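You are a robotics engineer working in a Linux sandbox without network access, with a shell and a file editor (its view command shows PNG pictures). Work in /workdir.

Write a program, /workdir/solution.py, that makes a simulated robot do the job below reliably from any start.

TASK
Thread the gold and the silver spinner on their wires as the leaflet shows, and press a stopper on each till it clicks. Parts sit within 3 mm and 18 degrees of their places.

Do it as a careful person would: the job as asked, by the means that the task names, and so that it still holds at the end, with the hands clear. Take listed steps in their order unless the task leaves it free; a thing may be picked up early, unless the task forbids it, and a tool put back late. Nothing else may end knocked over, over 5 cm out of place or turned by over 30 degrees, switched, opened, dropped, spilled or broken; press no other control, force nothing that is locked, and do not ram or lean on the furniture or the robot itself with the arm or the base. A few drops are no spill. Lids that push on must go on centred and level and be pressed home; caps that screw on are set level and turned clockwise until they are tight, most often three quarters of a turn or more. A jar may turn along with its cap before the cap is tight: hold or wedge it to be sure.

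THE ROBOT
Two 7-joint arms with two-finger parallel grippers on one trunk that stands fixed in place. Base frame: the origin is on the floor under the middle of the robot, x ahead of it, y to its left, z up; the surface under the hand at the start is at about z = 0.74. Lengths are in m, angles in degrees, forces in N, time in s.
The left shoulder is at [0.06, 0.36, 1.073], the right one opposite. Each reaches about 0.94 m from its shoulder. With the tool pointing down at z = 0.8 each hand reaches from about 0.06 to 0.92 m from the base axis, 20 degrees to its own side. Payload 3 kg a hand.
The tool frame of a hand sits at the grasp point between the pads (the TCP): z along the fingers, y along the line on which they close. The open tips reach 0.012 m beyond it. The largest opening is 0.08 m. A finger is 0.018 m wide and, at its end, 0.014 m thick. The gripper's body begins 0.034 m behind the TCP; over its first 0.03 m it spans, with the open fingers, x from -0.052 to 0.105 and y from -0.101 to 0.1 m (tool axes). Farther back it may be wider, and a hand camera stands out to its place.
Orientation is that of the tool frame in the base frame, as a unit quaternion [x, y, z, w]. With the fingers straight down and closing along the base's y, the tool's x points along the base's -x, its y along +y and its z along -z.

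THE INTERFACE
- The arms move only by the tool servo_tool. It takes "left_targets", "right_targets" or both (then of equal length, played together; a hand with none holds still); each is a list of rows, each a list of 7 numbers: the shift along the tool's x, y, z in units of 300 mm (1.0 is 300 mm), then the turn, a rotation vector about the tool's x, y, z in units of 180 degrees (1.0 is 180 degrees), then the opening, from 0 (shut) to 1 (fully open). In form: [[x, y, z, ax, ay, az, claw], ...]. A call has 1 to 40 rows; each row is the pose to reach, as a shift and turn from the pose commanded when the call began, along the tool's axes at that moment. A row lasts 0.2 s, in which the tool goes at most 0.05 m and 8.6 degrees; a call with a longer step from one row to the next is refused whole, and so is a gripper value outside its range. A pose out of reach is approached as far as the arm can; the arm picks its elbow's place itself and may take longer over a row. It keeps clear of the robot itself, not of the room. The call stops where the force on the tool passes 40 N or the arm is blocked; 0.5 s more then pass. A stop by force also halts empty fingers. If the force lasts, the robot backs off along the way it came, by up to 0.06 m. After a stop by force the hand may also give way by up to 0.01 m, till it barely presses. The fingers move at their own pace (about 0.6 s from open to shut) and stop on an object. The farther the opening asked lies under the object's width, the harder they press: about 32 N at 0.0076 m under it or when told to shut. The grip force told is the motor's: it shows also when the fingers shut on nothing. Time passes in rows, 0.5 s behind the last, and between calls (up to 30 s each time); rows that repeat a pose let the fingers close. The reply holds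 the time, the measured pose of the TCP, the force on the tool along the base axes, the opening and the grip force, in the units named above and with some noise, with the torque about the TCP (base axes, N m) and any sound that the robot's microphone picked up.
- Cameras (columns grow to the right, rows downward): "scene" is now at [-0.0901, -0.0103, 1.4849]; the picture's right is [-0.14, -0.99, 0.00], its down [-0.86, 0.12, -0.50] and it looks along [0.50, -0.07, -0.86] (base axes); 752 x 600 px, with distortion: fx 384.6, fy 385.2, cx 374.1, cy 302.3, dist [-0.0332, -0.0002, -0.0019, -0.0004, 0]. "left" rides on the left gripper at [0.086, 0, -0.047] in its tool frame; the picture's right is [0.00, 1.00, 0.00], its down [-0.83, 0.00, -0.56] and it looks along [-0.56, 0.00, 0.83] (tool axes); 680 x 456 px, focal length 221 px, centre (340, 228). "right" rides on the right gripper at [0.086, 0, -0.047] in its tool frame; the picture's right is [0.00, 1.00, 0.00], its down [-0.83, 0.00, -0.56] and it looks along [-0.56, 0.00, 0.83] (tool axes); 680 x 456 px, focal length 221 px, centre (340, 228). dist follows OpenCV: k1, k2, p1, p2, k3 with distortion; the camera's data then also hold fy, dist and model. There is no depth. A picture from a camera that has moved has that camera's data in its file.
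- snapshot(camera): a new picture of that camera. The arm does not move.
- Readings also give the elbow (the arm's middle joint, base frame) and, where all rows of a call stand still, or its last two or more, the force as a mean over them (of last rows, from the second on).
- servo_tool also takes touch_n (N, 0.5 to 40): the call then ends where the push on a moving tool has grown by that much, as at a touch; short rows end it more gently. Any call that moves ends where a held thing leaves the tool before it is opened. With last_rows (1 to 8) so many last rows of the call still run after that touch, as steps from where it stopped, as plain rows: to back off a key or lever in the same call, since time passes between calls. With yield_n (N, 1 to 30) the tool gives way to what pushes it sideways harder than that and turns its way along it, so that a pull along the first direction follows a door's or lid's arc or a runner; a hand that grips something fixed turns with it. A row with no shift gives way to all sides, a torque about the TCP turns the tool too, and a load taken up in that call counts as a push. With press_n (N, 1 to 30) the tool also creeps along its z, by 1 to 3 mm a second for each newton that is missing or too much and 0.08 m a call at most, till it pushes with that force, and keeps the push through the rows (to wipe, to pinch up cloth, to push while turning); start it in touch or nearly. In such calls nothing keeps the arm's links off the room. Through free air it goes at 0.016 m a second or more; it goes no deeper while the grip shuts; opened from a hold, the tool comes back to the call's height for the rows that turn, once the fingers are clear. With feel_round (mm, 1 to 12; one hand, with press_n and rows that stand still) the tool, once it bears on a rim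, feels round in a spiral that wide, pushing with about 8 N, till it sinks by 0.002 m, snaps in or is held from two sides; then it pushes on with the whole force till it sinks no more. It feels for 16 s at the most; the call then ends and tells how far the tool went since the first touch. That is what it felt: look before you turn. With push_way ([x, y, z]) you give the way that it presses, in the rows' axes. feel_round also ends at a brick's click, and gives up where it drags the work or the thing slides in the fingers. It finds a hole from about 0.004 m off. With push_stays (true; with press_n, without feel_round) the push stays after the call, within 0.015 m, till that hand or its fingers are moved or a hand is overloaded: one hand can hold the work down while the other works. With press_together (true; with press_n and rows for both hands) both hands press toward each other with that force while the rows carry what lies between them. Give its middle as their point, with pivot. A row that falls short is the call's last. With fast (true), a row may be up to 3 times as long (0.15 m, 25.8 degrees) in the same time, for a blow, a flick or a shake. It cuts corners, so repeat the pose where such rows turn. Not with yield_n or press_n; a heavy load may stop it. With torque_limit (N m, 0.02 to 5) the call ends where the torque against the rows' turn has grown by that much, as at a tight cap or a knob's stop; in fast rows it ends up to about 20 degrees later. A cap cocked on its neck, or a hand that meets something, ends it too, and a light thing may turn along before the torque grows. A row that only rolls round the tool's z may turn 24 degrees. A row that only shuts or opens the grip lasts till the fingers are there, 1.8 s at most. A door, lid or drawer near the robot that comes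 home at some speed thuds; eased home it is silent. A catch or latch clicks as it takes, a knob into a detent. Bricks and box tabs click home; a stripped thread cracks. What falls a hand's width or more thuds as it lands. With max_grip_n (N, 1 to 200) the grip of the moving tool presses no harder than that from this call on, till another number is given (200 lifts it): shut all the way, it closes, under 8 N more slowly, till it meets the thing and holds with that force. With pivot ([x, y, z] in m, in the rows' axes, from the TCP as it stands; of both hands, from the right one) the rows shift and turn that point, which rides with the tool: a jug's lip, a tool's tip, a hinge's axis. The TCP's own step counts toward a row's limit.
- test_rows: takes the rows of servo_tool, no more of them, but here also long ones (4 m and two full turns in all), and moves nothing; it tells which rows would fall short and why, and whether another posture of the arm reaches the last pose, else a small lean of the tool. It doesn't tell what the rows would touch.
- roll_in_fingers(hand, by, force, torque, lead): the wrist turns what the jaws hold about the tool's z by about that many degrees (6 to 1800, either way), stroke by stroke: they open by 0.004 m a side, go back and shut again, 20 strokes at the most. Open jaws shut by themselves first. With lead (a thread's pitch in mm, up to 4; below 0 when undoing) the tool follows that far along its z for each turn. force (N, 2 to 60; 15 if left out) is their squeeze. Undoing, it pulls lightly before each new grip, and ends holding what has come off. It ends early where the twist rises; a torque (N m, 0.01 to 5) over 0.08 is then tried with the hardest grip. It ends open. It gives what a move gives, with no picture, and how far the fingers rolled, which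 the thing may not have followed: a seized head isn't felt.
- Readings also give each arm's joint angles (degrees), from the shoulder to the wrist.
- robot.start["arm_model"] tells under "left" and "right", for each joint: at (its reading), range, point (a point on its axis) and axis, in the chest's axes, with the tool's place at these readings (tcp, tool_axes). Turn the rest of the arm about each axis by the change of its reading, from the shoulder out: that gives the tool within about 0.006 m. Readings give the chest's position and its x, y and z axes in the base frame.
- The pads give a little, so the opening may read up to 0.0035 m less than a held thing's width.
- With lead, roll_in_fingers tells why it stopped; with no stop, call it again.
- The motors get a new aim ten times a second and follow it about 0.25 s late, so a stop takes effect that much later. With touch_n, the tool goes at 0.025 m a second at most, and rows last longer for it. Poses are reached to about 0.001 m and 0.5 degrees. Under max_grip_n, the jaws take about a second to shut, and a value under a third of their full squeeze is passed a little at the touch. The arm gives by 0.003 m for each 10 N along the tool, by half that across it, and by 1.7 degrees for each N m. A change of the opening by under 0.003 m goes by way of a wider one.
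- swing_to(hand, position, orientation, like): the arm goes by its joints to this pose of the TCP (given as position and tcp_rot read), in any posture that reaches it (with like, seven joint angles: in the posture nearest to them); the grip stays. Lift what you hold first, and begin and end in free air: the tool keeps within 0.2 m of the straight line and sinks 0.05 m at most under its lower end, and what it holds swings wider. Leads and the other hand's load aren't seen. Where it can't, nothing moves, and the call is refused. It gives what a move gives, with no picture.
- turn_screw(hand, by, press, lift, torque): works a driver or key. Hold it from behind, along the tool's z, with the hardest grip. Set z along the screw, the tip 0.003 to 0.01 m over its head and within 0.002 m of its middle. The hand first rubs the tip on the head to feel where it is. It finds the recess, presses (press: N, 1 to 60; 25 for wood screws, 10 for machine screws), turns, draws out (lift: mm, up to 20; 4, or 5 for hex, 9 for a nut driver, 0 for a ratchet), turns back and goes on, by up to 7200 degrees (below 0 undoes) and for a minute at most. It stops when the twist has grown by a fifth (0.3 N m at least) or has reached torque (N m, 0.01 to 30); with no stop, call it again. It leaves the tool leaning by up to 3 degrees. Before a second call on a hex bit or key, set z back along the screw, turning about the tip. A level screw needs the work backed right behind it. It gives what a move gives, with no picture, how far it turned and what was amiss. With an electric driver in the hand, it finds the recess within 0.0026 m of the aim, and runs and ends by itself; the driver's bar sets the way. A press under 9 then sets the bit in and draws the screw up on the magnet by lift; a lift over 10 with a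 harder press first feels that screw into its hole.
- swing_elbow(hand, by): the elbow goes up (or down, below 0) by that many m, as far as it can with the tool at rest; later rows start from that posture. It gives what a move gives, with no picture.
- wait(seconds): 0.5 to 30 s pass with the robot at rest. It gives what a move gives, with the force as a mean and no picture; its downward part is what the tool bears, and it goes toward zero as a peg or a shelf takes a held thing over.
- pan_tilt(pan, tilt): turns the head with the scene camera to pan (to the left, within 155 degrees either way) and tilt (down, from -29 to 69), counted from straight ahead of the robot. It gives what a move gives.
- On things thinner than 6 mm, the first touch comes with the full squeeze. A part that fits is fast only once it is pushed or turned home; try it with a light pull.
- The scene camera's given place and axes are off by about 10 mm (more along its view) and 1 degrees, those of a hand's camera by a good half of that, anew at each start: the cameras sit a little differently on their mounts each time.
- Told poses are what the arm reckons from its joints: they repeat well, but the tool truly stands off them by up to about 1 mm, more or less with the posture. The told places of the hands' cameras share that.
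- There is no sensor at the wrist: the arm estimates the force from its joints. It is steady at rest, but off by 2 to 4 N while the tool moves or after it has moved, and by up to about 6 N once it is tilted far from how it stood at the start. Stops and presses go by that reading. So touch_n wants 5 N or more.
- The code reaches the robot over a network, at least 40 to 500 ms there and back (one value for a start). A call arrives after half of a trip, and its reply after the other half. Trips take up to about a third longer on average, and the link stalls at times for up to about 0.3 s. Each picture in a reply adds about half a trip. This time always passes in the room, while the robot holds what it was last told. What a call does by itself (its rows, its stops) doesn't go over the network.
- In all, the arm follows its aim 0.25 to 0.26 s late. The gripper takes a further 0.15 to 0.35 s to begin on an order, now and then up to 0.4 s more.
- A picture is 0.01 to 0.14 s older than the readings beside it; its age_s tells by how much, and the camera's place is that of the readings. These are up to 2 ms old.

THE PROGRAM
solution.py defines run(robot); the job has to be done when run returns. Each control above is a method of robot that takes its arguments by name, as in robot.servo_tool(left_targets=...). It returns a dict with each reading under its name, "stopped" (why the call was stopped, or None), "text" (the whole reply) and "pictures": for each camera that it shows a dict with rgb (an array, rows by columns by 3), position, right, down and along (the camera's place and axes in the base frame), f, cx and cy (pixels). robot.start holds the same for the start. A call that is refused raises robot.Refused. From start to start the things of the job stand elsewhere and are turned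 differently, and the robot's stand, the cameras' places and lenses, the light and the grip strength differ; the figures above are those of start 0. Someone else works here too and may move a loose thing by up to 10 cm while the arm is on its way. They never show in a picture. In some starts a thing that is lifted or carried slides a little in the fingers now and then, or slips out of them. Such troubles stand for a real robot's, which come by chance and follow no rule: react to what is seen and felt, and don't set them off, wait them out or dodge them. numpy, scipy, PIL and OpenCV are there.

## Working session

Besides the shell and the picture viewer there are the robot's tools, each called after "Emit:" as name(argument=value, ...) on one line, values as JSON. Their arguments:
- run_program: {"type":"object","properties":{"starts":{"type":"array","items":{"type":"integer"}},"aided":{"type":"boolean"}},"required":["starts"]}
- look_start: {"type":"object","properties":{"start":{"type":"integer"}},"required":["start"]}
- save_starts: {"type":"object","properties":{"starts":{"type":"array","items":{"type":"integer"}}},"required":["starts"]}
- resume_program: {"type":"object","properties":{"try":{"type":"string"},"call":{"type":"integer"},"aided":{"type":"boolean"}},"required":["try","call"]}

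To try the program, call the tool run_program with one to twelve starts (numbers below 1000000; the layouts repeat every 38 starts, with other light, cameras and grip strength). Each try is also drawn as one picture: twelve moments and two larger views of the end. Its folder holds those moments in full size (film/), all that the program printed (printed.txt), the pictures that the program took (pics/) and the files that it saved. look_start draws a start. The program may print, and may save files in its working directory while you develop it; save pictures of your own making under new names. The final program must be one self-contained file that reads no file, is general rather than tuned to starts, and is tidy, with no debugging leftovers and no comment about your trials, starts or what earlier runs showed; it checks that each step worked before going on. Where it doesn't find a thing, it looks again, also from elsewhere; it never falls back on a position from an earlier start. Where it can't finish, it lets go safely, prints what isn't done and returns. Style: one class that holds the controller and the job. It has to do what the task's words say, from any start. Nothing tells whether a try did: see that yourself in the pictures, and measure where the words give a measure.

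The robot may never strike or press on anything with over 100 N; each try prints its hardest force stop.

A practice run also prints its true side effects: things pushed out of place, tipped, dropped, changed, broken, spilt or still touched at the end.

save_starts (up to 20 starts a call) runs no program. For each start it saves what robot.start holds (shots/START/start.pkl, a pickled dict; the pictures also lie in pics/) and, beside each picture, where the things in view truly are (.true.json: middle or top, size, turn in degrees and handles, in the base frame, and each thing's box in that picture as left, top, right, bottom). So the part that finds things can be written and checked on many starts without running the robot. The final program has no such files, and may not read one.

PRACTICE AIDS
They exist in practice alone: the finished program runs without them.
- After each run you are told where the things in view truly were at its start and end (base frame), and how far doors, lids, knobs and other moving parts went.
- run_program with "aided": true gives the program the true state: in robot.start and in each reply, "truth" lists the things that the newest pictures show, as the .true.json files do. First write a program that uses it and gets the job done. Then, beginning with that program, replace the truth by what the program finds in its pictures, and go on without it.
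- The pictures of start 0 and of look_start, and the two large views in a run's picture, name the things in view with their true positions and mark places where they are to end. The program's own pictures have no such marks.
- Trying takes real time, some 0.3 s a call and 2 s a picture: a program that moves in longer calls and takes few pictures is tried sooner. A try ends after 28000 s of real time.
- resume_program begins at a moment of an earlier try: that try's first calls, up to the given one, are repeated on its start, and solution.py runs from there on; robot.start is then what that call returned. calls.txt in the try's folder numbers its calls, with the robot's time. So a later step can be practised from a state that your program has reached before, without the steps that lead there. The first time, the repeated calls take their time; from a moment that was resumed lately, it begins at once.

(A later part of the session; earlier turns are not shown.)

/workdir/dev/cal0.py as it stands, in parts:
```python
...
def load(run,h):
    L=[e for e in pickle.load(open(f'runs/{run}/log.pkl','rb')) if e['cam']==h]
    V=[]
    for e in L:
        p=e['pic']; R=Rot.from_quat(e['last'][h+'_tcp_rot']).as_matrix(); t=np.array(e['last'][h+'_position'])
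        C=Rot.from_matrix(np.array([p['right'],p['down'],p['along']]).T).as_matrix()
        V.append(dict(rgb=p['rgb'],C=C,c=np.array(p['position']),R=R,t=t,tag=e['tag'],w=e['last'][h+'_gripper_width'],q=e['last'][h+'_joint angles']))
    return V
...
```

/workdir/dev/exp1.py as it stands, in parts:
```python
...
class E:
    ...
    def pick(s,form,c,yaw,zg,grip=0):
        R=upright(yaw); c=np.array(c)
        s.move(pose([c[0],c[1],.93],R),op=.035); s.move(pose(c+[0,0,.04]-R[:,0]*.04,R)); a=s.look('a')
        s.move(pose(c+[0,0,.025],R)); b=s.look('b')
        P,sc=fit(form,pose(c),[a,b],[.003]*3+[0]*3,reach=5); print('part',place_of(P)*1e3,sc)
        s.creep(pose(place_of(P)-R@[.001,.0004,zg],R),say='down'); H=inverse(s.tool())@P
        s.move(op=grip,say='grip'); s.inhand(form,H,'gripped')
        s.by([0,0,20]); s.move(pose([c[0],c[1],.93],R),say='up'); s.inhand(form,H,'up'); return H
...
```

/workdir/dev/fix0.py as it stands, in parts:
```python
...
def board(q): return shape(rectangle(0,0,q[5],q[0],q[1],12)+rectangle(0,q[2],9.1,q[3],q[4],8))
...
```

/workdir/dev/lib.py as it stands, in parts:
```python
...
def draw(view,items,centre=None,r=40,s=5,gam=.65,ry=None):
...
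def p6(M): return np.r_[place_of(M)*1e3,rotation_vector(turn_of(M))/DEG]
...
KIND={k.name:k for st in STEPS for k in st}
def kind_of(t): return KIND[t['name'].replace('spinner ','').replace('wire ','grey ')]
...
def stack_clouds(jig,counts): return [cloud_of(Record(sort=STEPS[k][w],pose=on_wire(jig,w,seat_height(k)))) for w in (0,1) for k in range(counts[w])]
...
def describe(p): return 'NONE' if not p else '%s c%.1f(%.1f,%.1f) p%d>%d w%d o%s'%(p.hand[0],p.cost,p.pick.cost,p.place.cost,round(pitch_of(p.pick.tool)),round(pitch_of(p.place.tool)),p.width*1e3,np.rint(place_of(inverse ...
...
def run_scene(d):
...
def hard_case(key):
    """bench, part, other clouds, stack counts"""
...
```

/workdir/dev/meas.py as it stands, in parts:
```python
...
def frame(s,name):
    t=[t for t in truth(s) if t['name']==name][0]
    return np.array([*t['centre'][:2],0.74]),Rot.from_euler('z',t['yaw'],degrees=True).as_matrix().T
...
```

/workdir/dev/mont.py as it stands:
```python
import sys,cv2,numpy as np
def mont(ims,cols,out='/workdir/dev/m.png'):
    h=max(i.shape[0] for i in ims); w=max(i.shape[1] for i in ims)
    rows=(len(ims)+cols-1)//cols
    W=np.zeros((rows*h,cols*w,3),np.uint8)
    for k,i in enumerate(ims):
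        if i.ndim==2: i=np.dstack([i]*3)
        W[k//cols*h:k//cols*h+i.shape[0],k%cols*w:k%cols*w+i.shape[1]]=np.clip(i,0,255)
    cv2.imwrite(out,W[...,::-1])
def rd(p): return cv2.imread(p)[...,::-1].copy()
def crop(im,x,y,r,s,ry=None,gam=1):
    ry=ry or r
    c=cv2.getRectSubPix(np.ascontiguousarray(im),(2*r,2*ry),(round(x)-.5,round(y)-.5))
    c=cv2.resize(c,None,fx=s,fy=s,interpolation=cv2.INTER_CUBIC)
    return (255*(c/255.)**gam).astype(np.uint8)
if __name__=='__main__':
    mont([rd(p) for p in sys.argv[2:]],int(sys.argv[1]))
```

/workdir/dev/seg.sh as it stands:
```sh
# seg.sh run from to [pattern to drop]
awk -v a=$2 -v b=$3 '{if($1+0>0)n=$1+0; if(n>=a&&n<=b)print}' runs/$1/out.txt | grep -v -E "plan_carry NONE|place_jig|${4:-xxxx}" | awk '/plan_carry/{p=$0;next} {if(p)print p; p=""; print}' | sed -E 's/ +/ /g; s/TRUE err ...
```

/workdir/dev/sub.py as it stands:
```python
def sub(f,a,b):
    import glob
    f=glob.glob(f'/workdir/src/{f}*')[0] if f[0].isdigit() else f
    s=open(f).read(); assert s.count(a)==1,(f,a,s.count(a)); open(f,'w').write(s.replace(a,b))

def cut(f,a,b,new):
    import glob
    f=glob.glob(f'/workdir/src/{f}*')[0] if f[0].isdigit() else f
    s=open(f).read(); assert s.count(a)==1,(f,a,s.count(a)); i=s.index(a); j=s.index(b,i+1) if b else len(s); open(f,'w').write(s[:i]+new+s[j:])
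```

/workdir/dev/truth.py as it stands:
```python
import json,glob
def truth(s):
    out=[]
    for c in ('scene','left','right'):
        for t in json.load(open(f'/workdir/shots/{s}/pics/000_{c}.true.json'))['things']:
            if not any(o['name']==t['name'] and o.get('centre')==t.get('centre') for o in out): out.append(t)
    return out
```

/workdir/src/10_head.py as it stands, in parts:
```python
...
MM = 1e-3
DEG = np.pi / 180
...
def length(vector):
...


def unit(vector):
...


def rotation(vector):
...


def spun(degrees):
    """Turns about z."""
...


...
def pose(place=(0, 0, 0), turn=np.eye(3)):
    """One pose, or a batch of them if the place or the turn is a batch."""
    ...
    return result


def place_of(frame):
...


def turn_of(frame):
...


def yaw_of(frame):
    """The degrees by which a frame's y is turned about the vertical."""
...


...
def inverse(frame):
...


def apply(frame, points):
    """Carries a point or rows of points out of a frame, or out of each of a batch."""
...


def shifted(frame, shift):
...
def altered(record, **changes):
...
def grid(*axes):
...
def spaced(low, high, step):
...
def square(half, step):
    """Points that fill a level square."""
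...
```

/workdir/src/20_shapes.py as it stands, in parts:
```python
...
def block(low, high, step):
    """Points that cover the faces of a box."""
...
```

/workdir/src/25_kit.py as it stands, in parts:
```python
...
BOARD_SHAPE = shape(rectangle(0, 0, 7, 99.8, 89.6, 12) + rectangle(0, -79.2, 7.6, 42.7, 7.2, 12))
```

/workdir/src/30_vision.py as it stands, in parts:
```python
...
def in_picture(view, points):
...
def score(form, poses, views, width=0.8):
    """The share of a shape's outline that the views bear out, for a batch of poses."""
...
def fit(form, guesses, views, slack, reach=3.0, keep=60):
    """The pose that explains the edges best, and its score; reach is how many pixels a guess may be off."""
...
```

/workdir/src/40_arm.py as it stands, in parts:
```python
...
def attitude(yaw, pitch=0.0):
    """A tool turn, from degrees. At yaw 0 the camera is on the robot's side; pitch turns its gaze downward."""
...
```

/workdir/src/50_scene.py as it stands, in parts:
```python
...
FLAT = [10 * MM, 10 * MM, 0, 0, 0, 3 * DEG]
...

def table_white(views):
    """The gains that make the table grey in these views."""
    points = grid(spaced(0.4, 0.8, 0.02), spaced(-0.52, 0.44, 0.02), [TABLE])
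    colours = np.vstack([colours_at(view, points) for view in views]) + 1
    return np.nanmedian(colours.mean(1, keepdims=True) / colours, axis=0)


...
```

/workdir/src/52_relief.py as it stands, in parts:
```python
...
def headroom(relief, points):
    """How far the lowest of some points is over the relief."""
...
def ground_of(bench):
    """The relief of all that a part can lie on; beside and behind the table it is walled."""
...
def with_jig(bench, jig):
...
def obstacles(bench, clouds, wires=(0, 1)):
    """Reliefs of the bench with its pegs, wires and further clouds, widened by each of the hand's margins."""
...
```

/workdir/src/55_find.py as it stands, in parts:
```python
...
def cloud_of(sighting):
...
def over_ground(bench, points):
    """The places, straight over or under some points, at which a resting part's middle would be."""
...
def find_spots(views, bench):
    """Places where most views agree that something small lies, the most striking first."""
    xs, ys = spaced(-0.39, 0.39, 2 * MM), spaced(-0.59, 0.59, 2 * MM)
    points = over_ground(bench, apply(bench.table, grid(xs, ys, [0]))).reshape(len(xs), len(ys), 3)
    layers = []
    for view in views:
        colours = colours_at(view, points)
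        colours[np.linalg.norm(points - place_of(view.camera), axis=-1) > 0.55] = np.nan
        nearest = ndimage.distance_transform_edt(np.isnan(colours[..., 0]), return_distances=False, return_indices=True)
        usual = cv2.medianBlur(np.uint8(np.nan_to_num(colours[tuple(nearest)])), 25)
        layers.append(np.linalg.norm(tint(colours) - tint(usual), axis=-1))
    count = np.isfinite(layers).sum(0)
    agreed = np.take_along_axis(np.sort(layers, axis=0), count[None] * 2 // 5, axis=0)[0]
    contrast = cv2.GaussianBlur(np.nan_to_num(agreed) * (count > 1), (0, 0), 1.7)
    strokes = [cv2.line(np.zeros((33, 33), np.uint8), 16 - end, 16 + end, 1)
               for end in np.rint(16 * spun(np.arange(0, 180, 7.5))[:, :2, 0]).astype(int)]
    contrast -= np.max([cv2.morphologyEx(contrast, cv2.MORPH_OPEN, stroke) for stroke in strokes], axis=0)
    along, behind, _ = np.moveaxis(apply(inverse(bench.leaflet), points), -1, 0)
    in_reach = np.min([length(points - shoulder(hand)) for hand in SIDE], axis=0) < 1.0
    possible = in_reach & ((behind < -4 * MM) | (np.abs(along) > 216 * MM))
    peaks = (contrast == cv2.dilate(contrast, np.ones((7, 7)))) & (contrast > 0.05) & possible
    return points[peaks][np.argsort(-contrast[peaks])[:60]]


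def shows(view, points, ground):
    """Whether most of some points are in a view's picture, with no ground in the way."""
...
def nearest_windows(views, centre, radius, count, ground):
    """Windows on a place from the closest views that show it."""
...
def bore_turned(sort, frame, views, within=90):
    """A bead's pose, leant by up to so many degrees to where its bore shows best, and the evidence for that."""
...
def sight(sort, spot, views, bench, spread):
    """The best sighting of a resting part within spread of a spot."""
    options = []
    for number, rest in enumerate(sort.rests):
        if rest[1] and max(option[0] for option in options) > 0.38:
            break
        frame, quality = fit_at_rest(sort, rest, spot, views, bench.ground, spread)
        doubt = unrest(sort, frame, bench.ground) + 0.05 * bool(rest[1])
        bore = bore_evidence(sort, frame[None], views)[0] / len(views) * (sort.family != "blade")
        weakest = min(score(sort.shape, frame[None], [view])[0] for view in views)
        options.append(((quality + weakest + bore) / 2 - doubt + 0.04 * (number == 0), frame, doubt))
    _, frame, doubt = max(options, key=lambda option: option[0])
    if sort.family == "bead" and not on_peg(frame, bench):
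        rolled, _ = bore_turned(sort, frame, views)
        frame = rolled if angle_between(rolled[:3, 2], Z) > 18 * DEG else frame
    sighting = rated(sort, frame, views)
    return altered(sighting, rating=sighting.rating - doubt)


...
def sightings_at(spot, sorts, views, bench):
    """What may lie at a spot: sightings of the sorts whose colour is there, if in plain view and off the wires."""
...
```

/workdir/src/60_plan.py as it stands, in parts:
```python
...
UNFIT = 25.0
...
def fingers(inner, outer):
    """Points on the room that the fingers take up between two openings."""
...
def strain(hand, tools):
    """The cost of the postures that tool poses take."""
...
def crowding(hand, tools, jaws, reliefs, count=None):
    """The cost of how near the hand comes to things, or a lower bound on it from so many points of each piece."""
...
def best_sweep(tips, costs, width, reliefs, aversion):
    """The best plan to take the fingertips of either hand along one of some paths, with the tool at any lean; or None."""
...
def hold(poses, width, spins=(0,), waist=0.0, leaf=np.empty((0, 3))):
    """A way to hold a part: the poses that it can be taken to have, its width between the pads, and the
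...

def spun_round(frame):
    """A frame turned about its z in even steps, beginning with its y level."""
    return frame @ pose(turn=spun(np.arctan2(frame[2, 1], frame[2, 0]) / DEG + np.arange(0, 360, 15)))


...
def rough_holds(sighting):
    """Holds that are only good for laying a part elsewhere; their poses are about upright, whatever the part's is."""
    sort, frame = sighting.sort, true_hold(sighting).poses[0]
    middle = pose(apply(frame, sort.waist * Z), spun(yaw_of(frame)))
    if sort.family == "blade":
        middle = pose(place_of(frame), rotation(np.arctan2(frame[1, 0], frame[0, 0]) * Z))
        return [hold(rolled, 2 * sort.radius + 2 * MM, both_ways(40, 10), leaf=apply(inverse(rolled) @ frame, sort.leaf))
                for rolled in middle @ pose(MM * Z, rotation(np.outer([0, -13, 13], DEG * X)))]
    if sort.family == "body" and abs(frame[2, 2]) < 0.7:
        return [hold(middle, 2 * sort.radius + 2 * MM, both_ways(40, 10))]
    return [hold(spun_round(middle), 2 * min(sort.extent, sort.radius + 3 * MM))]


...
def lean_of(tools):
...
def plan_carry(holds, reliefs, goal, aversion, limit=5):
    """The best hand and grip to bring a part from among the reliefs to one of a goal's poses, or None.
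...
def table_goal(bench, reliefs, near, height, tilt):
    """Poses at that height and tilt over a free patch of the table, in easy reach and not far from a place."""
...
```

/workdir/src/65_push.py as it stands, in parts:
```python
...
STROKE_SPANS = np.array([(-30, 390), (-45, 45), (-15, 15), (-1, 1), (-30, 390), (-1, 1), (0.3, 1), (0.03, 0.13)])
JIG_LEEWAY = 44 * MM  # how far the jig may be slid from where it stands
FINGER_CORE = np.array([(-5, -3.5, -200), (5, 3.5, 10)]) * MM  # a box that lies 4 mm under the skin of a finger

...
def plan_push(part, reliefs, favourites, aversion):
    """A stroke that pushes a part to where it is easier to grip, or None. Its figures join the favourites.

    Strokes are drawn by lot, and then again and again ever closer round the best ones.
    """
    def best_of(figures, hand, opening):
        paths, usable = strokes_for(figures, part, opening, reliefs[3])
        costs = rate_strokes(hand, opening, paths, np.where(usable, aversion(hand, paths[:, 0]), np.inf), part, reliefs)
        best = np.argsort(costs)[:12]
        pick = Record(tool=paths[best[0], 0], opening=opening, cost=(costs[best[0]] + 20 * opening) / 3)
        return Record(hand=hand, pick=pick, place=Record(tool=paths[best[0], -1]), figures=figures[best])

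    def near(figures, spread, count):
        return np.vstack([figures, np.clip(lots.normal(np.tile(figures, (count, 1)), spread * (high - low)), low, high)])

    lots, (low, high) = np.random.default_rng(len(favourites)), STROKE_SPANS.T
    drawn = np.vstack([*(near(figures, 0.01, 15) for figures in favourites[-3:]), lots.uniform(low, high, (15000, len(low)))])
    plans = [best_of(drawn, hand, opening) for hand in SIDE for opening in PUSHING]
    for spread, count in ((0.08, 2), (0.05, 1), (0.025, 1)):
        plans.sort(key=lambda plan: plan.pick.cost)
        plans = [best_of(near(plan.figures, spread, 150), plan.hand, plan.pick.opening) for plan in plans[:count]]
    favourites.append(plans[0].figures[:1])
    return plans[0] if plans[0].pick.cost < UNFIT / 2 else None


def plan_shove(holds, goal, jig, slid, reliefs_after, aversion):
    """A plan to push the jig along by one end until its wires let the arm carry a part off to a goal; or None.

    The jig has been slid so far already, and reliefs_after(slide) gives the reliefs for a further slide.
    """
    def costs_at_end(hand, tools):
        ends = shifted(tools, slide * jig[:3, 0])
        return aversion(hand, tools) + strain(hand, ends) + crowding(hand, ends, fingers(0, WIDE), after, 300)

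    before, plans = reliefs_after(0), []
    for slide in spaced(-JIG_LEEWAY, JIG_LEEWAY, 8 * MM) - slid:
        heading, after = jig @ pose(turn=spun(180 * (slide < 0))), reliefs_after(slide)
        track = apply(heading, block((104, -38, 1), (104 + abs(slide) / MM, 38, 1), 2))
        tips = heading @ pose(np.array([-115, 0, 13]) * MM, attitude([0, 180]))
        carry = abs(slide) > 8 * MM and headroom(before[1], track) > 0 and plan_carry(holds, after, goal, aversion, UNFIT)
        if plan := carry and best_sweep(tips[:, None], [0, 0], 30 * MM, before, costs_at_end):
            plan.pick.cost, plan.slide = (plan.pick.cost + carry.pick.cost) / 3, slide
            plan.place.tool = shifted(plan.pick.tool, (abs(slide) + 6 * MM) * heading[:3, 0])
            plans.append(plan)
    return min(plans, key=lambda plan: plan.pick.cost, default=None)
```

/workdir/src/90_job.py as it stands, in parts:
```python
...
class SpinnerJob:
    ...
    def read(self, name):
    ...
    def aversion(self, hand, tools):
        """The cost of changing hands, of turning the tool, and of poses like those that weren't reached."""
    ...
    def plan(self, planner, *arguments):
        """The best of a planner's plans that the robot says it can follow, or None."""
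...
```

```bash
cd /workdir && W=170 sh dev/seg.sh 028_start39 935 1010 "sight " | head -50; echo;  W=150 sh dev/seg.sh 028_start53 390 730 "fit_jig|sight_in|sight |shove|find_parts" | awk '/plan_push/{p=$0;next} /choose_plan/{c=$0;next} /plan_carry/{k=$0;next} {if(p)print p; if(k)print k; if(c)print c; p=k=c=""; print}' | head -50
```

```text
 935 1888 fit_jig True 0.78 [551.4 -0.6 740. ] t0 y-169 
 935 1888 sight_on_wire gold blade 0.56 dz-0.5 [605.3 10.3 856.1] t9 y17 E [-0.1 -0.5 -0.5] t9 y17 
 935 1888 sight_on_wire orange bead 0.66 dz-0.2 [605.6 10.2 867.1] t0 y11 E [-0.4 -0.8 0.1] t4 y82 
 935 1888 ===== pink bead
 947 1912 plan_carry r c1.6(0.2,0.1) p0>0 w12 o[-0. 8.] 
 953 1924 set_jaws width 10.2 F[-0.2 0.3 -0.6] 
 958 1931 fit_jig True 0.64 [551.3 -0.4 740. ] t0 y-168 
 960 1934 sight_in_hand 0.73 moved [0.1 0. 0.1] turned [ 0. -0. -0.] E [-0.1 0.2 0.8] t0 y-88 
 960 1934 sight_in_hand 0.73 moved [0.1 0. 0.1] turned [ 0. -0. -0.] E [-0.1 0.2 0.8] t0 y-88 
 960 1934 sight_in_hand 0.73 moved [0.1 0. 0.1] turned [ 0. -0. -0.] E [-0.1 0.2 0.8] t0 y-88 
 960 1934 fit_jig True 0.66 [551.2 -0.3 740. ] t0 y-168 
 968 1947 creep False 896.8:0/0 894.8:0/1 893.2:1/3 891.6:4/3
 970 1948 sight_in_hand 0.70 moved [0.1 0. 0.1] turned [ 0. -0. -0.] E [-1.3 -0. 1. ] t1 y-88 
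 970 1948 sight_in_hand 0.70 moved [0.1 0. 0.1] turned [ 0. -0. -0.] E [-1.3 -0. 1. ] t1 y-88 
 970 1948 sight_in_hand 0.70 moved [0.1 0. 0.1] turned [ 0. 10. -0.] E [-1.3 -0. 1. ] t1 y-88 
 978 1961 creep False 896.4:0/0 894.6:1/1 892.2:2/1 890.2:3/1
 980 1963 sight_in_hand 0.66 moved [0.4 0. 0.6] turned [ 0. -0. -0.] E [-0.2 0.6 0.8] t0 y-86 
 980 1963 sight_in_hand 0.66 moved [0.4 0. 0.6] turned [ 0. -0. -0.] E [-0.2 0.6 0.8] t0 y-86 
 980 1963 sight_in_hand 0.66 moved [0.4 0. 0.6] turned [ 0. 10. -0.] E [-0.2 0.6 0.8] t0 y-86 
 985 1971 creep False 896.7:0/0 896.2:4/1 896.2:7/1
 987 1972 sight_in_hand 0.71 moved [0.4 0. 0.6] turned [ 0. -0. 0.] E [ 0.1 -0.1 0.5] t0 y-86 
 987 1972 sight_in_hand 0.71 moved [0.4 0. 0.6] turned [ 0. -0. 0.] E [ 0.1 -0.1 0.5] t0 y-86 
 987 1972 sight_in_hand 0.71 moved [0.4 0. 0.6] turned [ 0. 10. -0.] E [ 0.1 -0.1 0.5] t0 y-86 
 993 1982 creep False 896.1:0/0 896.0:4/1
 995 1983 sight_in_hand 0.71 moved [0.4 0. 0.6] turned [ 0. -0. -0.] E [ 0.1 -0.3 -0.1] t0 y-86 
 995 1983 sight_in_hand 0.71 moved [0.4 0. 0.6] turned [ 0. -0. -0.] E [ 0.1 -0.3 -0.1] t0 y-86 
 995 1983 sight_in_hand 0.71 moved [0.4 0. 0.6] turned [ 0. 10. -0.] E [ 0.1 -0.3 -0.1] t0 y-86 
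 999 1990 creep False 896.7:0/0 895.7:4/2
1001 1992 sight_in_hand 0.71 moved [0.4 0. 0.5] turned [ 0. -0. -0.] E [ 0.3 -0.3 0.8] t0 y-86 
1001 1992 sight_in_hand 0.71 moved [0.4 0. 0.5] turned [ 0. -0. -0.] E [ 0.3 -0.3 0.8] t0 y-86 
1001 1992 sight_in_hand 0.72 moved [0.4 0. 0.5] turned [ 0. 10. -0.] E [ 0.3 -0.3 0.8] t0 y-86 
Setback: the pink bead doesn't go onto its wire.
1008 2005 ===== pink bead

 394 642 sight_on_wire blue bead 0.57 dz-0.2 [ 809.3 -167.2 845.7] t0 y-26 E [ 0.3 -1.2 0.7] t0 y-94 
 394 642 ===== gold blade
 427 743 plan_push l c24.7 o6 lean37 by [-8.6 70.7] -> [859.5 169.6 745.9] t40 y-80 (18s)
 429 743 choose_plan push 14.7 (22s)
 437 779 creep True 763.1:0/0 761.9:-0/2 761.2:-1/1 759.7:-0/3 758.8:0/2
 441 788 ===== gold blade
 478 895 plan_push l c23.6 o6 lean20 by [-22.9 -22.1] -> [851.3 126.6 745.2] t45 y-107 (18s)
 480 895 choose_plan push 16.4 (24s)
 488 934 creep True 757.2:0/0 756.4:2/2 755.5:2/2 754.3:2/3 754.0:3/3
 492 941 ===== gold blade
 530 1045 plan_push l c18.9 o6 lean20 by [15.7 44.6] -> [853. 154.6 745.3] t45 y-97 (13s)
 532 1045 choose_plan push 16.8 (18s)
 540 1078 creep True 759.5:0/0 758.4:2/1 757.6:2/1 756.5:2/1 756.0:2/2
 542 1079 ! row 10 (left hand): F changed by as much as was asked None [857. 92.9 760.4] [-3.1, -2.5, 4.7]
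 546 1088 ===== gold blade
 586 1196 plan_push l c16.2 o78 lean26 by [24.1 56.9] -> [859. 176.8 745.7] t41 y-60 (19s)
 588 1196 choose_plan push 17.9 (24s)
 596 1235 creep False 767.0:0/0 766.0:-1/2 765.3:-0/0 764.3:1/2 764.1:2/2
 598 1236 ! row 14 (left hand): F changed by as much as was asked None [872.4 100.5 768.3] [-1.6, -2.8, 1.8]
 602 1246 ===== gold blade
 644 1369 plan_push l c6.7 o6 lean35 by [-65.4 79.8] -> [828.9 238.8 745.3] t41 y-49 (18s)
 646 1369 choose_plan push 16.7 (22s)
 654 1406 creep True 761.9:0/0 761.2:1/1 760.2:1/1 758.7:1/1 757.6:2/2
 659 1417 ===== gold blade
 700 1532 plan_push l c5.8 o6 lean28 by [-72.3 74.1] -> [805.9 243. 745.6] t42 y-30 (21s)
 698 1532 plan_carry l c20.7(15.0,1.2) p50>50 w24 o[-6. 9.] 
 702 1532 choose_plan push 18.4 (26s)
 710 1574 creep False 760.5:0/0 759.6:0/3 758.6:-1/1 757.7:1/2 757.7:4/2
 715 1585 ===== gold blade
```

```bash
cd /workdir && export OMP_NUM_THREADS=1 && python - <<'E'
import glob,re
for f in sorted(glob.glob('runs/02[5-8]*/out.txt')):
    L=open(f).read().split('\n'); name=''
    for l in L:
        if '=====' in l: name=l.split('===== ')[1]
        if 'creep False' in l:
            z=[float(t.split(':')[0]) for t in l.split()[4:]]
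            if z[0]>880 and 'stopper' not in name and z[0]-z[-1]>2: print(f[5:16],name,' '.join(l.split()[4:]))
E
cat dev/find0.py
```

```text
025_start16 green bead 897.8:0/0 896.2:3/2 895.7:5/1
025_start7/ nickel body 896.9:0/0 894.4:1/1 892.1:3/1 890.3:3/2 888.8:4/2
028_start39 pink bead 896.8:0/0 894.8:0/1 893.2:1/3 891.6:4/3
028_start39 pink bead 896.4:0/0 894.6:1/1 892.2:2/1 890.2:3/1
028_start68 green bead 898.6:0/0 896.1:-0/1 895.4:2/1 894.9:5/2
exec(open('/workdir/dev/lib.py').read())
for d in sys.argv[1:]:
    if d.isdigit(): V,b0=scene(int(d)); T=parts_truth(int(d))
    else: V,b0,T=run_scene(d)
    t0=time.process_time(); b=find_fixtures([v for k,v in enumerate(V) if k%8 in (0,3,5)])
    if not b: print(d,'NO BENCH'); continue
    b.ground=ground_of(b); t1=time.process_time(); F=find_parts([s for st in STEPS for s in st],V,b,[]); o=[]; used=[]
    if np.abs(b.jig-b0.jig).max()>.02: o.append('JIG %s'%p6(b.jig))
    for f in F:
        c=[t for t in T if kind_of(t) is f.sort]; t=c and min(c,key=lambda t:length(middle_of(f)-t['centre'])); e=length(middle_of(f)-t['centre'])*1e3 if c else 999
        if e>6: o.append('FALSE %s %.2f %s e%d'%(f.sort.name,f.rating,np.rint(middle_of(f)*1e3),e))
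        else:
            used.append(t)
            if f.rating<.35: o.append('%s %.2f'%(f.sort.name,f.rating))
    o+=['MISS %s %s t%d'%(t['name'],t['centre'],t['tilt']) for t in T if not any(t is u for u in used)]
    print(d,'%d+%ds'%(t1-t0,time.process_time()-t1),'; '.join(o),flush=True)
```

```bash
cd /workdir && export OMP_NUM_THREADS=1 && mkdir -p /tmp/snap && (python dev/find0.py $(ls runs | grep -E "^027") > /tmp/f27.txt 2>&1 &) ; cat > dev/t5.py <<'E'
exec(open('/workdir/dev/lib.py').read())
V,b,T=run_scene(sys.argv[1]); t=next(t for t in T if t['name'].startswith(sys.argv[2])); c=np.array(t['centre']); k=kind_of(t); print(t)
S=find_spots(V,b); d=length((S-c)[:,:2]); print(len(S),d.argmin(),d.min())
near=nearest_windows(V,S[d.argmin()] if d.min()<.012 else c,45*MM,4,b.ground)
print([ (s.sort.name,s.rating,p6(s.pose)) for s in sightings_at(S[d.argmin()],KIND.values(),V,b)])
s=sight(k,c,near,b,5*MM); print(s.rating,p6(s.pose),[score(k.shape,s.pose[None],[v])[0] for v in near])
W=sorted([v for v in V if shows(v,c,b.ground)],key=lambda v:length(place_of(v.camera)-c))[:6]
mont([draw(v,[(k.shape,s.pose)],r=30,s=4,gam=1) for v in W],3)
E
python dev/t5.py 028_start39 white
```

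```text
{'name': 'white bead', 'centre': [0.556, -0.251, 0.755], 'size': [0.014, 0.014, 0.013], 'yaw': 121.0, 'tilt': 0, 'foot_top_z': [0.749, 0.762]}
57 49 0.04537437592650088
[('nickel body', np.float64(0.14656170967305704), array([ 560.16, -218.16,  755.06,   68.83,  -69.57,   68.83])), ('white bead', np.float64(0.15136235258445013), array([ 560.27, -210.37,  755.19,   66.  ,   -0.  ,   -0.  ])), ('silver blade', np.float64(0.1985748716899335), array([ 554.18, -249.09,  759.5 ,   94.69,  107.75,  -76.89]))]
0.33067635787301475 [ 555.83 -250.74  755.48   -0.     -0.      0.  ] [np.float64(0.3595780633277293), np.float64(0.21977238871139684), np.float64(0.4706802803246119), np.float64(0.2074039794195139)]
```

View /workdir/dev/m.png

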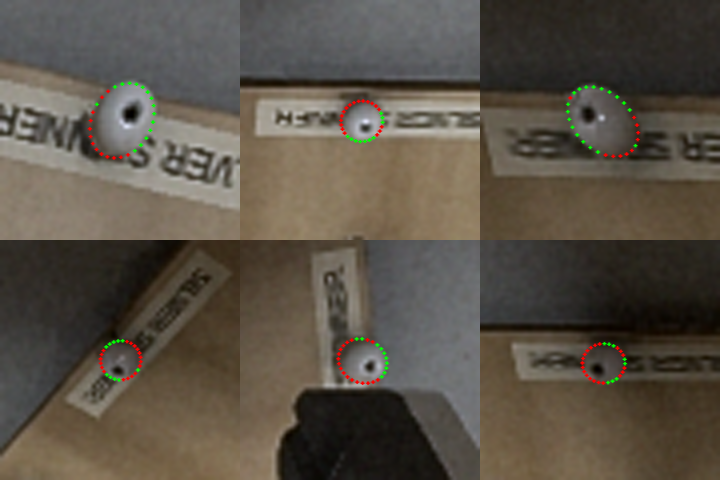

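```bash
cd /workdir && export OMP_NUM_THREADS=1 && sed -n 140,200p src/10_head.py; cat src/30_vision.py; grep -n "def block" -A14 src/*.py; grep -n "def sparse" -A14 src/*.py
```

```text
# ---------------------------------------------------------------- fitting shapes to pictures
# A view: rgb, camera (pose; x right, y down, z along), f, centre, hidden (a mask), and the marks found in it.

DIRECTIONS = 12


def project(view, points):
    """Pixels and depths of points."""
    local = np.tensordot(turn_of(view.camera), points - place_of(view.camera), (0, -1))
    depth = np.maximum(local[2], 1e-3)
    return np.stack([view.centre[k] + view.f * local[k] / depth for k in (0, 1)], -1), depth


def pixel_index(view, pixels):
    """Row and column of pixels, and whether they show the scene."""
    rows, columns = view.hidden.shape
    row = np.clip(np.rint(pixels[..., 1]), 0, rows - 1).astype(int)
    column = np.clip(np.rint(pixels[..., 0]), 0, columns - 1).astype(int)
    return row, column, ~view.hidden[row, column]


def in_picture(view, points):
    return pixel_index(view, project(view, points)[0])[2]


def pictured(form, frame, view):
    """As much of a shape as a view has in its picture."""
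    creases, flanks = (rows[in_picture(view, apply(frame, rows[:, :3]))] for rows in (form.creases, form.flanks))
    return altered(form, creases=creases, flanks=flanks)


def grain_of(response):
    size = np.linalg.norm(np.atleast_3d(response)[::2, ::2], axis=-1)
    return max(np.sqrt(np.mean(size[size <= np.percentile(size, 70)] ** 2)), 2.0)


def edge_field(smooth):
    """The strength and direction of steps in brightness and colour."""
    slopes = [cv2.Sobel(smooth, -1, *order) for order in ((1, 0), (0, 1))]
    opponents = np.float32([[0.58, 0.58, 0.58], [1.3, 0, -1.3], [0.75, -1.5, 0.75]]) / grain_of(slopes[0])
    across, down = (cv2.transform(slope, opponents) for slope in slopes)
    a, b = (across ** 2 - down ** 2).sum(2), 2 * (across * down).sum(2)
    return np.sqrt(np.hypot(a, b)), np.arctan2(b, a) / 2


def stripe_field(smooth):
    """The strength and direction of thin dark lines."""
    xx, xy, yy = (cv2.Sobel(smooth.sum(2), -1, *order) for order in ((2, 0), (1, 1), (0, 2)))
    return np.minimum(xx + yy, np.hypot(xx - yy, 2 * xy)).clip(0) / grain_of(xx), np.arctan2(2 * xy, xx - yy) / 2


def find_marks(rgb, field):
    """The crests of a field as rows of (column, row, weight) and, for each direction, a map of the nearest one."""
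    strength, angle = field(cv2.GaussianBlur(rgb.astype(np.float32), (0, 0), 0.8))
    row, column = np.indices(strength.shape, dtype=np.float32)
    cosine, sine = np.cos(angle), np.sin(angle)
    ahead, behind, far_ahead, far_behind = (
        cv2.remap(strength, column + step * cosine, row + step * sine, cv2.INTER_LINEAR) for step in (1, -1, 3, -3))
    crisp = strength - 1.3 * np.minimum(far_ahead, far_behind)
    peak = (strength > ahead) & (strength >= behind) & (crisp > 2.2)
    offset = 0.5 * (ahead - behind)[peak] / (2 * strength - ahead - behind)[peak]
    rows = np.stack([column[peak] + offset * cosine[peak], row[peak] + offset * sine[peak],
                     crisp[peak] / (crisp[peak] + 3)], 1)
    number = np.cumsum(peak).reshape(peak.shape)
    nearest = np.zeros((DIRECTIONS, *peak.shape), np.min_scalar_type(len(rows)))
    for k in range(DIRECTIONS):
        alike = peak & (np.abs(np.cos(angle - k * np.pi / DIRECTIONS)) > np.cos(21 * DEG))
        closest = ndimage.distance_transform_edt(~alike, return_distances=False, return_indices=True)
        nearest[k] = (number * alike)[tuple(closest)]
    return np.vstack([np.zeros(3), rows]), nearest


def nearest_marks(view, field, index):
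    if field not in view.marks:
        view.marks[field] = find_marks(view.rgb, field)
    rows, nearest = view.marks[field]
    return rows.take(nearest[tuple(index)], axis=0)


def match(form, poses, view, width):
    """Pairs a shape's outline with a view's marks; width is the reach of a pairing in pixels."""
    points, normals, seen = outline(form, poses, place_of(view.camera))
    pixels, depth = project(view, points)
    row, column, shown = pixel_index(view, pixels)
    flat = normals @ view.camera[:3, :2]
    scale = length(flat) + 1e-12
    direction = np.rint(np.arctan2(flat[..., 1], flat[..., 0]) * DIRECTIONS / np.pi).astype(int) % DIRECTIONS
    index = np.array([direction, row, column])
    marks = nearest_marks(view, edge_field, index)
    if form.stripes:
        marks[:, :form.stripes] = nearest_marks(view, stripe_field, index[..., :form.stripes])
    gap = marks[..., :2] - pixels
    miss = dot(gap, flat) / scale
    aside = np.maximum(dot(gap, gap) - miss ** 2 - 0.5, 0)
    support = (seen & shown) * marks[..., 2] * np.exp(-(miss ** 2 + 0.5 * aside) / (2 * width ** 2))
    return Record(points=points, pull=normals * (view.f / (depth * scale))[..., None], miss=miss,
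                  support=support, seen=seen, shown=seen & shown)


def score(form, poses, views, width=0.8):
    """The share of a shape's outline that the views bear out, for a batch of poses."""
    support, count = np.zeros(len(poses)), np.zeros(len(poses))
    for view in views:
        for start in range(0, len(poses), 500):
            batch = slice(start, start + 500)
            pairs = match(form, poses[batch], view, width)
            support[batch] += pairs.support.sum(1)
            count[batch] += pairs.shown.sum(1) + 0.1 * pairs.seen.sum(1) / len(views)
    return support / np.maximum(count, 1)


def refine(form, poses, views, slack, widths, anchors=None):
    """Draws a batch of poses onto the edges.

    slack holds the standard deviations of a pose about its anchor: three shifts and three turns.
    """
    anchors = poses if anchors is None else anchors
    stiffness = 1 / np.maximum(slack, 1e-6) ** 2
    for width in widths:
        drift = np.hstack([place_of(poses) - place_of(anchors),
                           rotation_vector(turn_of(poses) @ np.swapaxes(turn_of(anchors), -1, -2))])
        system, force = np.diag(stiffness) + np.zeros((len(poses), 6, 6)), -stiffness * drift
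        for view in views:
            pairs = match(form, poses, view, width)
            slope = np.concatenate([pairs.pull, np.cross(pairs.points - place_of(poses)[:, None], pairs.pull)], -1)
            weighted = np.swapaxes(slope * (pairs.support / width ** 2)[..., None], 1, 2)
            system = system + weighted @ slope
            force = force + (weighted @ pairs.miss[..., None])[..., 0]
        step = np.linalg.solve(system, force[..., None])[..., 0]
        poses = pose(place_of(poses) + step[:, :3], rotation(step[:, 3:]) @ turn_of(poses))
    return poses


def fit(form, guesses, views, slack, reach=3.0, keep=60):
    """The pose that explains the edges best, and its score; reach is how many pixels a guess may be off."""
    guesses = anchors = np.reshape(guesses, (-1, 4, 4))
    for width in np.geomspace(reach, 0.8, 4):
        if len(guesses) > keep:
            best = np.argsort(-score(form, guesses, views, width))[:keep]
            guesses, anchors = guesses[best], anchors[best]
        guesses = refine(form, guesses, views, slack, [width] * 3, anchors)
        keep = max(keep // 2, 4)
    scores = score(form, guesses, views)
    return guesses[scores.argmax()], scores.max()


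src/20_shapes.py:89:def block(low, high, step):
src/20_shapes.py-90-    """Points that cover the faces of a box."""
src/20_shapes.py-91-    points = grid(*(spaced(a, b, step) for a, b in zip(low, high)))
src/20_shapes.py-92-    return points[np.any((points == low) | (points == high), axis=1)] * MM
src/20_shapes.py-93-
src/20_shapes.py-94-
src/20_shapes.py-95-def circle(radius, count):
src/20_shapes.py-96-    return radius * spun(np.arange(count) * 360 / count) @ X
src/20_shapes.py-97-
src/20_shapes.py-98-
src/20_shapes.py-99-def drum(radius, low, high, step):
src/20_shapes.py-100-    """Points that cover the side of a cylinder round the z axis."""
src/20_shapes.py-101-    return np.vstack([circle(radius, 24) + z * Z for z in spaced(low, high, step)]) * MM
src/20_shapes.py-102-
src/20_shapes.py-103-
src/20_shapes.py:104:def sparse(points, count=None):
src/20_shapes.py-105-    """So many of the points, or all, in such an order that the first ones are spread as widely as can be."""
src/20_shapes.py-106-    chosen, distance = [], np.full(len(points), np.inf)
src/20_shapes.py-107-    for _ in range(count or len(points)):
src/20_shapes.py-108-        chosen.append(points[distance.argmax()])
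src/20_shapes.py-109-        distance = np.minimum(distance, np.linalg.norm(points - chosen[-1], axis=1))
src/20_shapes.py-110-    return np.array(chosen)
src/20_shapes.py-111-
src/20_shapes.py-112-
```

```bash
cd /workdir && export OMP_NUM_THREADS=1 && cat /tmp/f27.txt; python - <<'E'
exec(open('dev/sub.py').read())
cut('65','def plan_shove',None,'''# ---------------------------------------------------------------- planning to shove the jig
# reliefs_for(jig=...) gives the reliefs as they would be with the jig at another pose.

JIG_LEEWAY = 43 * MM  # how far the jig may end from where it stood
JIG_FOOTING = 0.1  # how far from its middle it rubs on the table
JIG_SOLE = block((-99, -36, 1), (99, 36, 1), 4)
# Where the jig can be pushed, as frames on its sides with x pointing inward.
JIG_TOUCHES = np.array([pose(turn=spun(heading + side)) @ pose(np.array([-depth, aside, 12]) * MM)
                        for heading, depth, asides in ((0, 100, [0]), (90, 37.5, [-85, -45, 0, 45, 85]))
                        for side in (0, 180) for aside in asides])
NO_JIG = pose(-Z)


def plan_nudge(jig, target, reliefs_for, aversion):
    """A stroke that pushes the jig nearer to a target pose, or None. Its jig is where that should get to."""
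    def costs_at_end(hand, tools):
        ends = shifted(tools, (motions[best] @ wanted + 8 * MM) * touch[:3, 0])
        return aversion(hand, tools) + strain(hand, ends) + crowding(hand, ends, fingers(0, 0), others, 300)

    error, before, others = inverse(jig) @ target, reliefs_for(jig=jig), reliefs_for(jig=NO_JIG)
    wanted = place_of(error) + JIG_FOOTING * error[1, 0] * Z
    motions = JIG_TOUCHES[:, :3, 0] + np.cross(place_of(JIG_TOUCHES), JIG_TOUCHES[:, :3, 0]) * Z / JIG_FOOTING
    gains, (back, yaw) = unit(motions) @ wanted, grid([14, 20, 26, 32], np.arange(0, 360, 90)).T
    for best in np.argsort(-gains)[:np.count_nonzero(gains > 4 * MM)]:
        x, y, turn = gains[best] * unit(motions[best])
        touch, after = jig @ JIG_TOUCHES[best], jig @ pose([x, y, 0], rotation(turn / JIG_FOOTING * Z))
        tips = touch @ pose(np.outer(-back * MM, X), attitude(yaw))
        if headroom(others[1], apply(after, JIG_SOLE)) > 0:
            if plan := best_sweep(tips[:, None], back / 20, MM, before, costs_at_end):
                jaws = apply(inverse(touch) @ plan.pick.tool, fingers(plan.pick.opening, plan.pick.opening))
                distance = motions[best] @ wanted - jaws[jaws[:, 2] < 13 * MM, 0].max()
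                return altered(plan, jig=after, place=Record(tool=shifted(plan.pick.tool, distance * touch[:3, 0])))
    return None


def plan_shove(part, goal, jig, slid, reliefs_for, aversion):
    """The first stroke toward a target pose of the jig that lets the arm carry a part off to a goal; or None.

    The jig has been slid so far already.
    """
    def grip_cost(target):
        carry = plan_carry(rough_holds(part)[:1], reliefs_for(without=part, jig=target), goal, aversion, UNFIT)
        return carry.pick.cost if carry else np.inf

    if grip_cost(NO_JIG) > UNFIT / 2:
        return None
    slides, others = square(JIG_LEEWAY, 15 * MM) @ turn_of(jig).T, reliefs_for(jig=NO_JIG)
    targets = [target for target in shifted(jig, slides[length(slides) < JIG_LEEWAY + MM] - slid)
               if length(place_of(target - jig)) > 10 * MM and headroom(others[3], apply(target, JIG_SOLE)) > 0]
    costs = np.array([grip_cost(target) for target in targets])
    for best in np.argsort(costs)[:np.count_nonzero(costs < UNFIT)]:
        strokes = [Record(jig=jig)]
        while len(strokes) < 5 and (stroke := plan_nudge(strokes[-1].jig, targets[best], reliefs_for, aversion)):
            strokes.append(stroke)
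        if length(apply(strokes[-1].jig, JIG_SOLE) - apply(targets[best], JIG_SOLE)).max() < 9 * MM:
            cost = costs[best] + max(stroke.pick.cost for stroke in strokes[1:])
            return altered(strokes[1], pick=altered(strokes[1].pick, cost=cost / 3), target=targets[best])
    return None


''')
sub('65','''JIG_LEEWAY = 44 * MM  # how far the jig may be slid from where it stands
''','')
sub('65','''    favourites.append(plans[0].figures[:1])
    return plans[0] if plans[0].pick.cost < UNFIT / 2 else None
''','''    favourites.append(plans[0].figures[:1])
    plans[0].pick.cost += np.clip(2 * plans[0].pick.cost - 10, 0, 4)  # for the further pushes that it will take
    return plans[0] if plans[0].pick.cost < 16.5 else None
''')
sub('60','''def spun_round(frame):''','''def spun_round(frame, step=15):''')
sub('60','''np.arctan2(frame[2, 1], frame[2, 0]) / DEG + np.arange(0, 360, 15)))''','''np.arctan2(frame[2, 1], frame[2, 0]) / DEG + np.arange(0, 360, step)))''')
sub('60','''    return [hold(spun_round(middle), 2 * min(sort.extent, sort.radius + 3 * MM))]''','''    radius = sort.radius if abs(frame[2, 2]) > 0.95 else min(sort.extent, sort.radius + 3 * MM)
    return [hold(spun_round(pose(place_of(frame)), 7.5), 2 * radius)]''')
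# boards
sub('50','''def table_white(views):''','''def moved_board(board, views):
    """Where a board is if the views plainly show it elsewhere than it was, else None."""
    def in_sight(frame):
        return np.any([in_picture(view, apply(frame, BOARD_SHAPE.creases[:, :3])) for view in views], axis=0).mean() > 0.5

    if in_sight(board) and (former := score(BOARD_SHAPE, board[None], views, 1.5)[0]) < 0.4:
        guesses = board @ pose(square(0.1, 0.008)[:, None], spun(spaced(-12, 12, 4)))
        found, quality = fit(BOARD_SHAPE, guesses, views, FLAT, reach=5)
        if in_sight(found) and quality > max(former + 0.15, 0.4):
            return found
    return None


def table_white(views):''')
sub('55','''    return points[peaks][np.argsort(-contrast[peaks])[:60]]''','''    labels = np.vstack(apply(np.array(bench.boards), grid(spaced(-36, 36, 12), [-79], [0]) * MM))
    return np.vstack([points[peaks][np.argsort(-contrast[peaks])[:60]], over_ground(bench, labels)])''')
sub('55','''"""Places where most views agree that something small lies, the most striking first."""''','''"""Places where most views agree that something small lies, the most striking first.

    Last come the boards' white labels, on which a pale part doesn't stand out.
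    """''')
sub('55','''        rolled, _ = bore_turned(sort, frame, views)
''','''        rolled, evidence = bore_turned(sort, frame, views)
        doubt -= 0.15 * max(evidence / len(views) - 0.3, 0)
''')
E
cat > dev/jig7.py <<'E'
exec(open('/workdir/dev/lib.py').read())
for key in sys.argv[1:]:
    if key=='44':
        b,P,C=pickle.load(open('dev/p44.pkl','rb')); b=Record(**b); b.ground=ground_of(b); f=Record(sort=KIND['pink bead'],pose=P); C=C[:2]; cnt=[6,5]
    else: b,f,C,cnt=hard_case(key)
    def RA(without=None,jig=None): c=with_jig(b,jig); return obstacles(c,C+stack_clouds(jig,cnt)+[cloud_of(f)]*(without is None))
    G=table_goal(b,RA(jig=b.jig),place_of(f.pose),.02,0); t0=time.time(); av=lambda h,t:0
    p=plan_shove(f,G,b.jig,np.zeros(3),RA,av); print(key,p and ('%.1f'%(3*p.pick.cost),place_of(p.target-b.jig)*1e3),'%.0fs'%(time.time()-t0),flush=True); jig=b.jig
    while p and (s:=plan_nudge(jig,p.target,RA,av)):
        print('   ',s.hand,'c%.1f lean %.0f at'%(s.pick.cost,lean_of(s.pick.tool)),np.rint(apply(inverse(jig),apply(s.pick.tool,12*MM*Z))*1e3),'yaw %.0f'%(yaw_of(s.pick.tool)),'by',np.rint(place_of(s.place.tool-s.pick.tool)*1e3)); jig=s.jig
    if p: print('   then',describe(plan_carry(rough_holds(f),RA(f,jig),G,av)))
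E
python dev/jig7.py 8:red 8:nickel 5:grey 028_start41:yellow:245 44 "37:silver bl"
```

```text
8:red ('29.5', array([ 4.29, 42.79,  0.  ])) 7s
    right c21.1 lean 11 at [114.   0.  12.] yaw 85 by [ 5. 48.  0.]
   then r c12.2(8.4,0.5) p40>40 w16 o[-4.  9.]
8:nickel None 83s
5:grey ('15.5', array([  9.92, -41.84,  -0.  ])) 14s
    left c8.1 lean 18 at [-126.   -0.   12.] yaw -76 by [ 14. -59.  -0.]
   then l c12.3(7.4,0.6) p40>40 w12 o[-6.  9.]
028_start41:yellow:245 ('11.3', array([-12.39, -29.56,   0.  ])) 26s
    right c1.0 lean 0 at [ 0. 51. 12.] yaw 94 by [  2. -34.   0.]
    right c5.9 lean 8 at [132.  -0.  12.] yaw -176 by [-36.  -2.   0.]
   then r c10.3(5.4,0.5) p40>40 w14 o[-6.  9.]
44 ('12.1', array([31.1 , -7.75,  0.  ])) 17s
    right c0.8 lean 0 at [ 0. 52. 12.] yaw 13 by [33.  7.  0.]
    left c11.9 lean 29 at [114.  -0.  12.] yaw -75 by [  4. -19.   0.]
   then r c1.8(0.2,0.3) p0>0 w12 o[-0.  8.]
37:silver bl None 0s
```

```bash
cd /workdir && export OMP_NUM_THREADS=1 && cat /tmp/f27.txt; cat > dev/jig8.py <<'E'
exec(open('/workdir/dev/lib.py').read())
b,f,C,cnt=hard_case('8:nickel'); C=[c for c in C if abs(c[0,1])>.13]
def RA(without=None,jig=None): c=with_jig(b,jig); return obstacles(c,C+stack_clouds(jig,cnt)+[cloud_of(f)]*(without is None))
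G=table_goal(b,RA(jig=b.jig),place_of(f.pose),.02,0); av=lambda h,t:0
target=b.jig@pose([0,-.029,0]); print(place_of(target-b.jig)); jig=b.jig;t0=time.time()
while (s:=plan_nudge(jig,target,RA,av)):
    print('   ',s.hand,'c%.1f lean %.0f at'%(s.pick.cost,lean_of(s.pick.tool)),np.rint(apply(inverse(jig),apply(s.pick.tool,12*MM*Z))*1e3),'yaw %.0f'%(yaw_of(s.pick.tool)),'by',np.rint(place_of(s.place.tool-s.pick.tool)*1e3),time.time()-t0); jig=s.jig
for dy in (0,-14,-22,-29,-36,-43):
    print(dy,[ (lambda r:round(r.pick.cost) if r else '-')(plan_carry(rough_holds(f),RA(f,b.jig@pose([dx*MM,dy*MM,0])),G,av,UNFIT)) for dx in (-43,-29,-14,0,14,29)],time.time()-t0)
E
python dev/jig8.py
```

```text
027_start47 6+203s 
[-0.03  0.   -0.  ]
    right c17.5 lean 24 at [45. 51. 12.] yaw -6 by [-34.   3.  -0.] 1.7576258182525635
    left c5.7 lean 11 at [-85.  57.  12.] yaw -12 by [-22.   5.  -0.] 2.4850406646728516
    right c1.5 lean 0 at [ 85. -57.  12.] yaw 172 by [17. -2.  0.] 3.1532204151153564
0 ['-', '-', '-', '-', '-', '-'] 44.024938106536865
-14 ['-', '-', '-', '-', '-', '-'] 89.04074954986572
-22 ['-', 10, 5, '-', '-', '-'] 121.16212630271912
-29 ['-', 11, 7, '-', '-', 15] 159.34106922149658
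-36 [8, 14, 12, 14, 12, 11] 197.94440412521362
-43 [7, 13, '-', '-', 18, 9] 240.95749235153198
```

```bash
cd /workdir && export OMP_NUM_THREADS=1; uptime; free -m | head -2; ps aux --sort=-%cpu | head -4 | cut -c1-150; cat /tmp/f27.txt
```

```text
 02:55:09 up 12:53,  0 users,  load average: 1.88, 1.67, 1.65
               total        used        free      shared  buff/cache   available
Mem:            3984         584        3141          13         512        3400
USER       PID %CPU %MEM    VSZ   RSS TTY      STAT START   TIME COMMAND
root      1885  0.8  0.0      0     0 ?        I    Dec23   6:19 [kdamond.0]
027_start47 6+203s 
027_start48 4+72s 
027_start50 6+175s grey stopper 0.35
```

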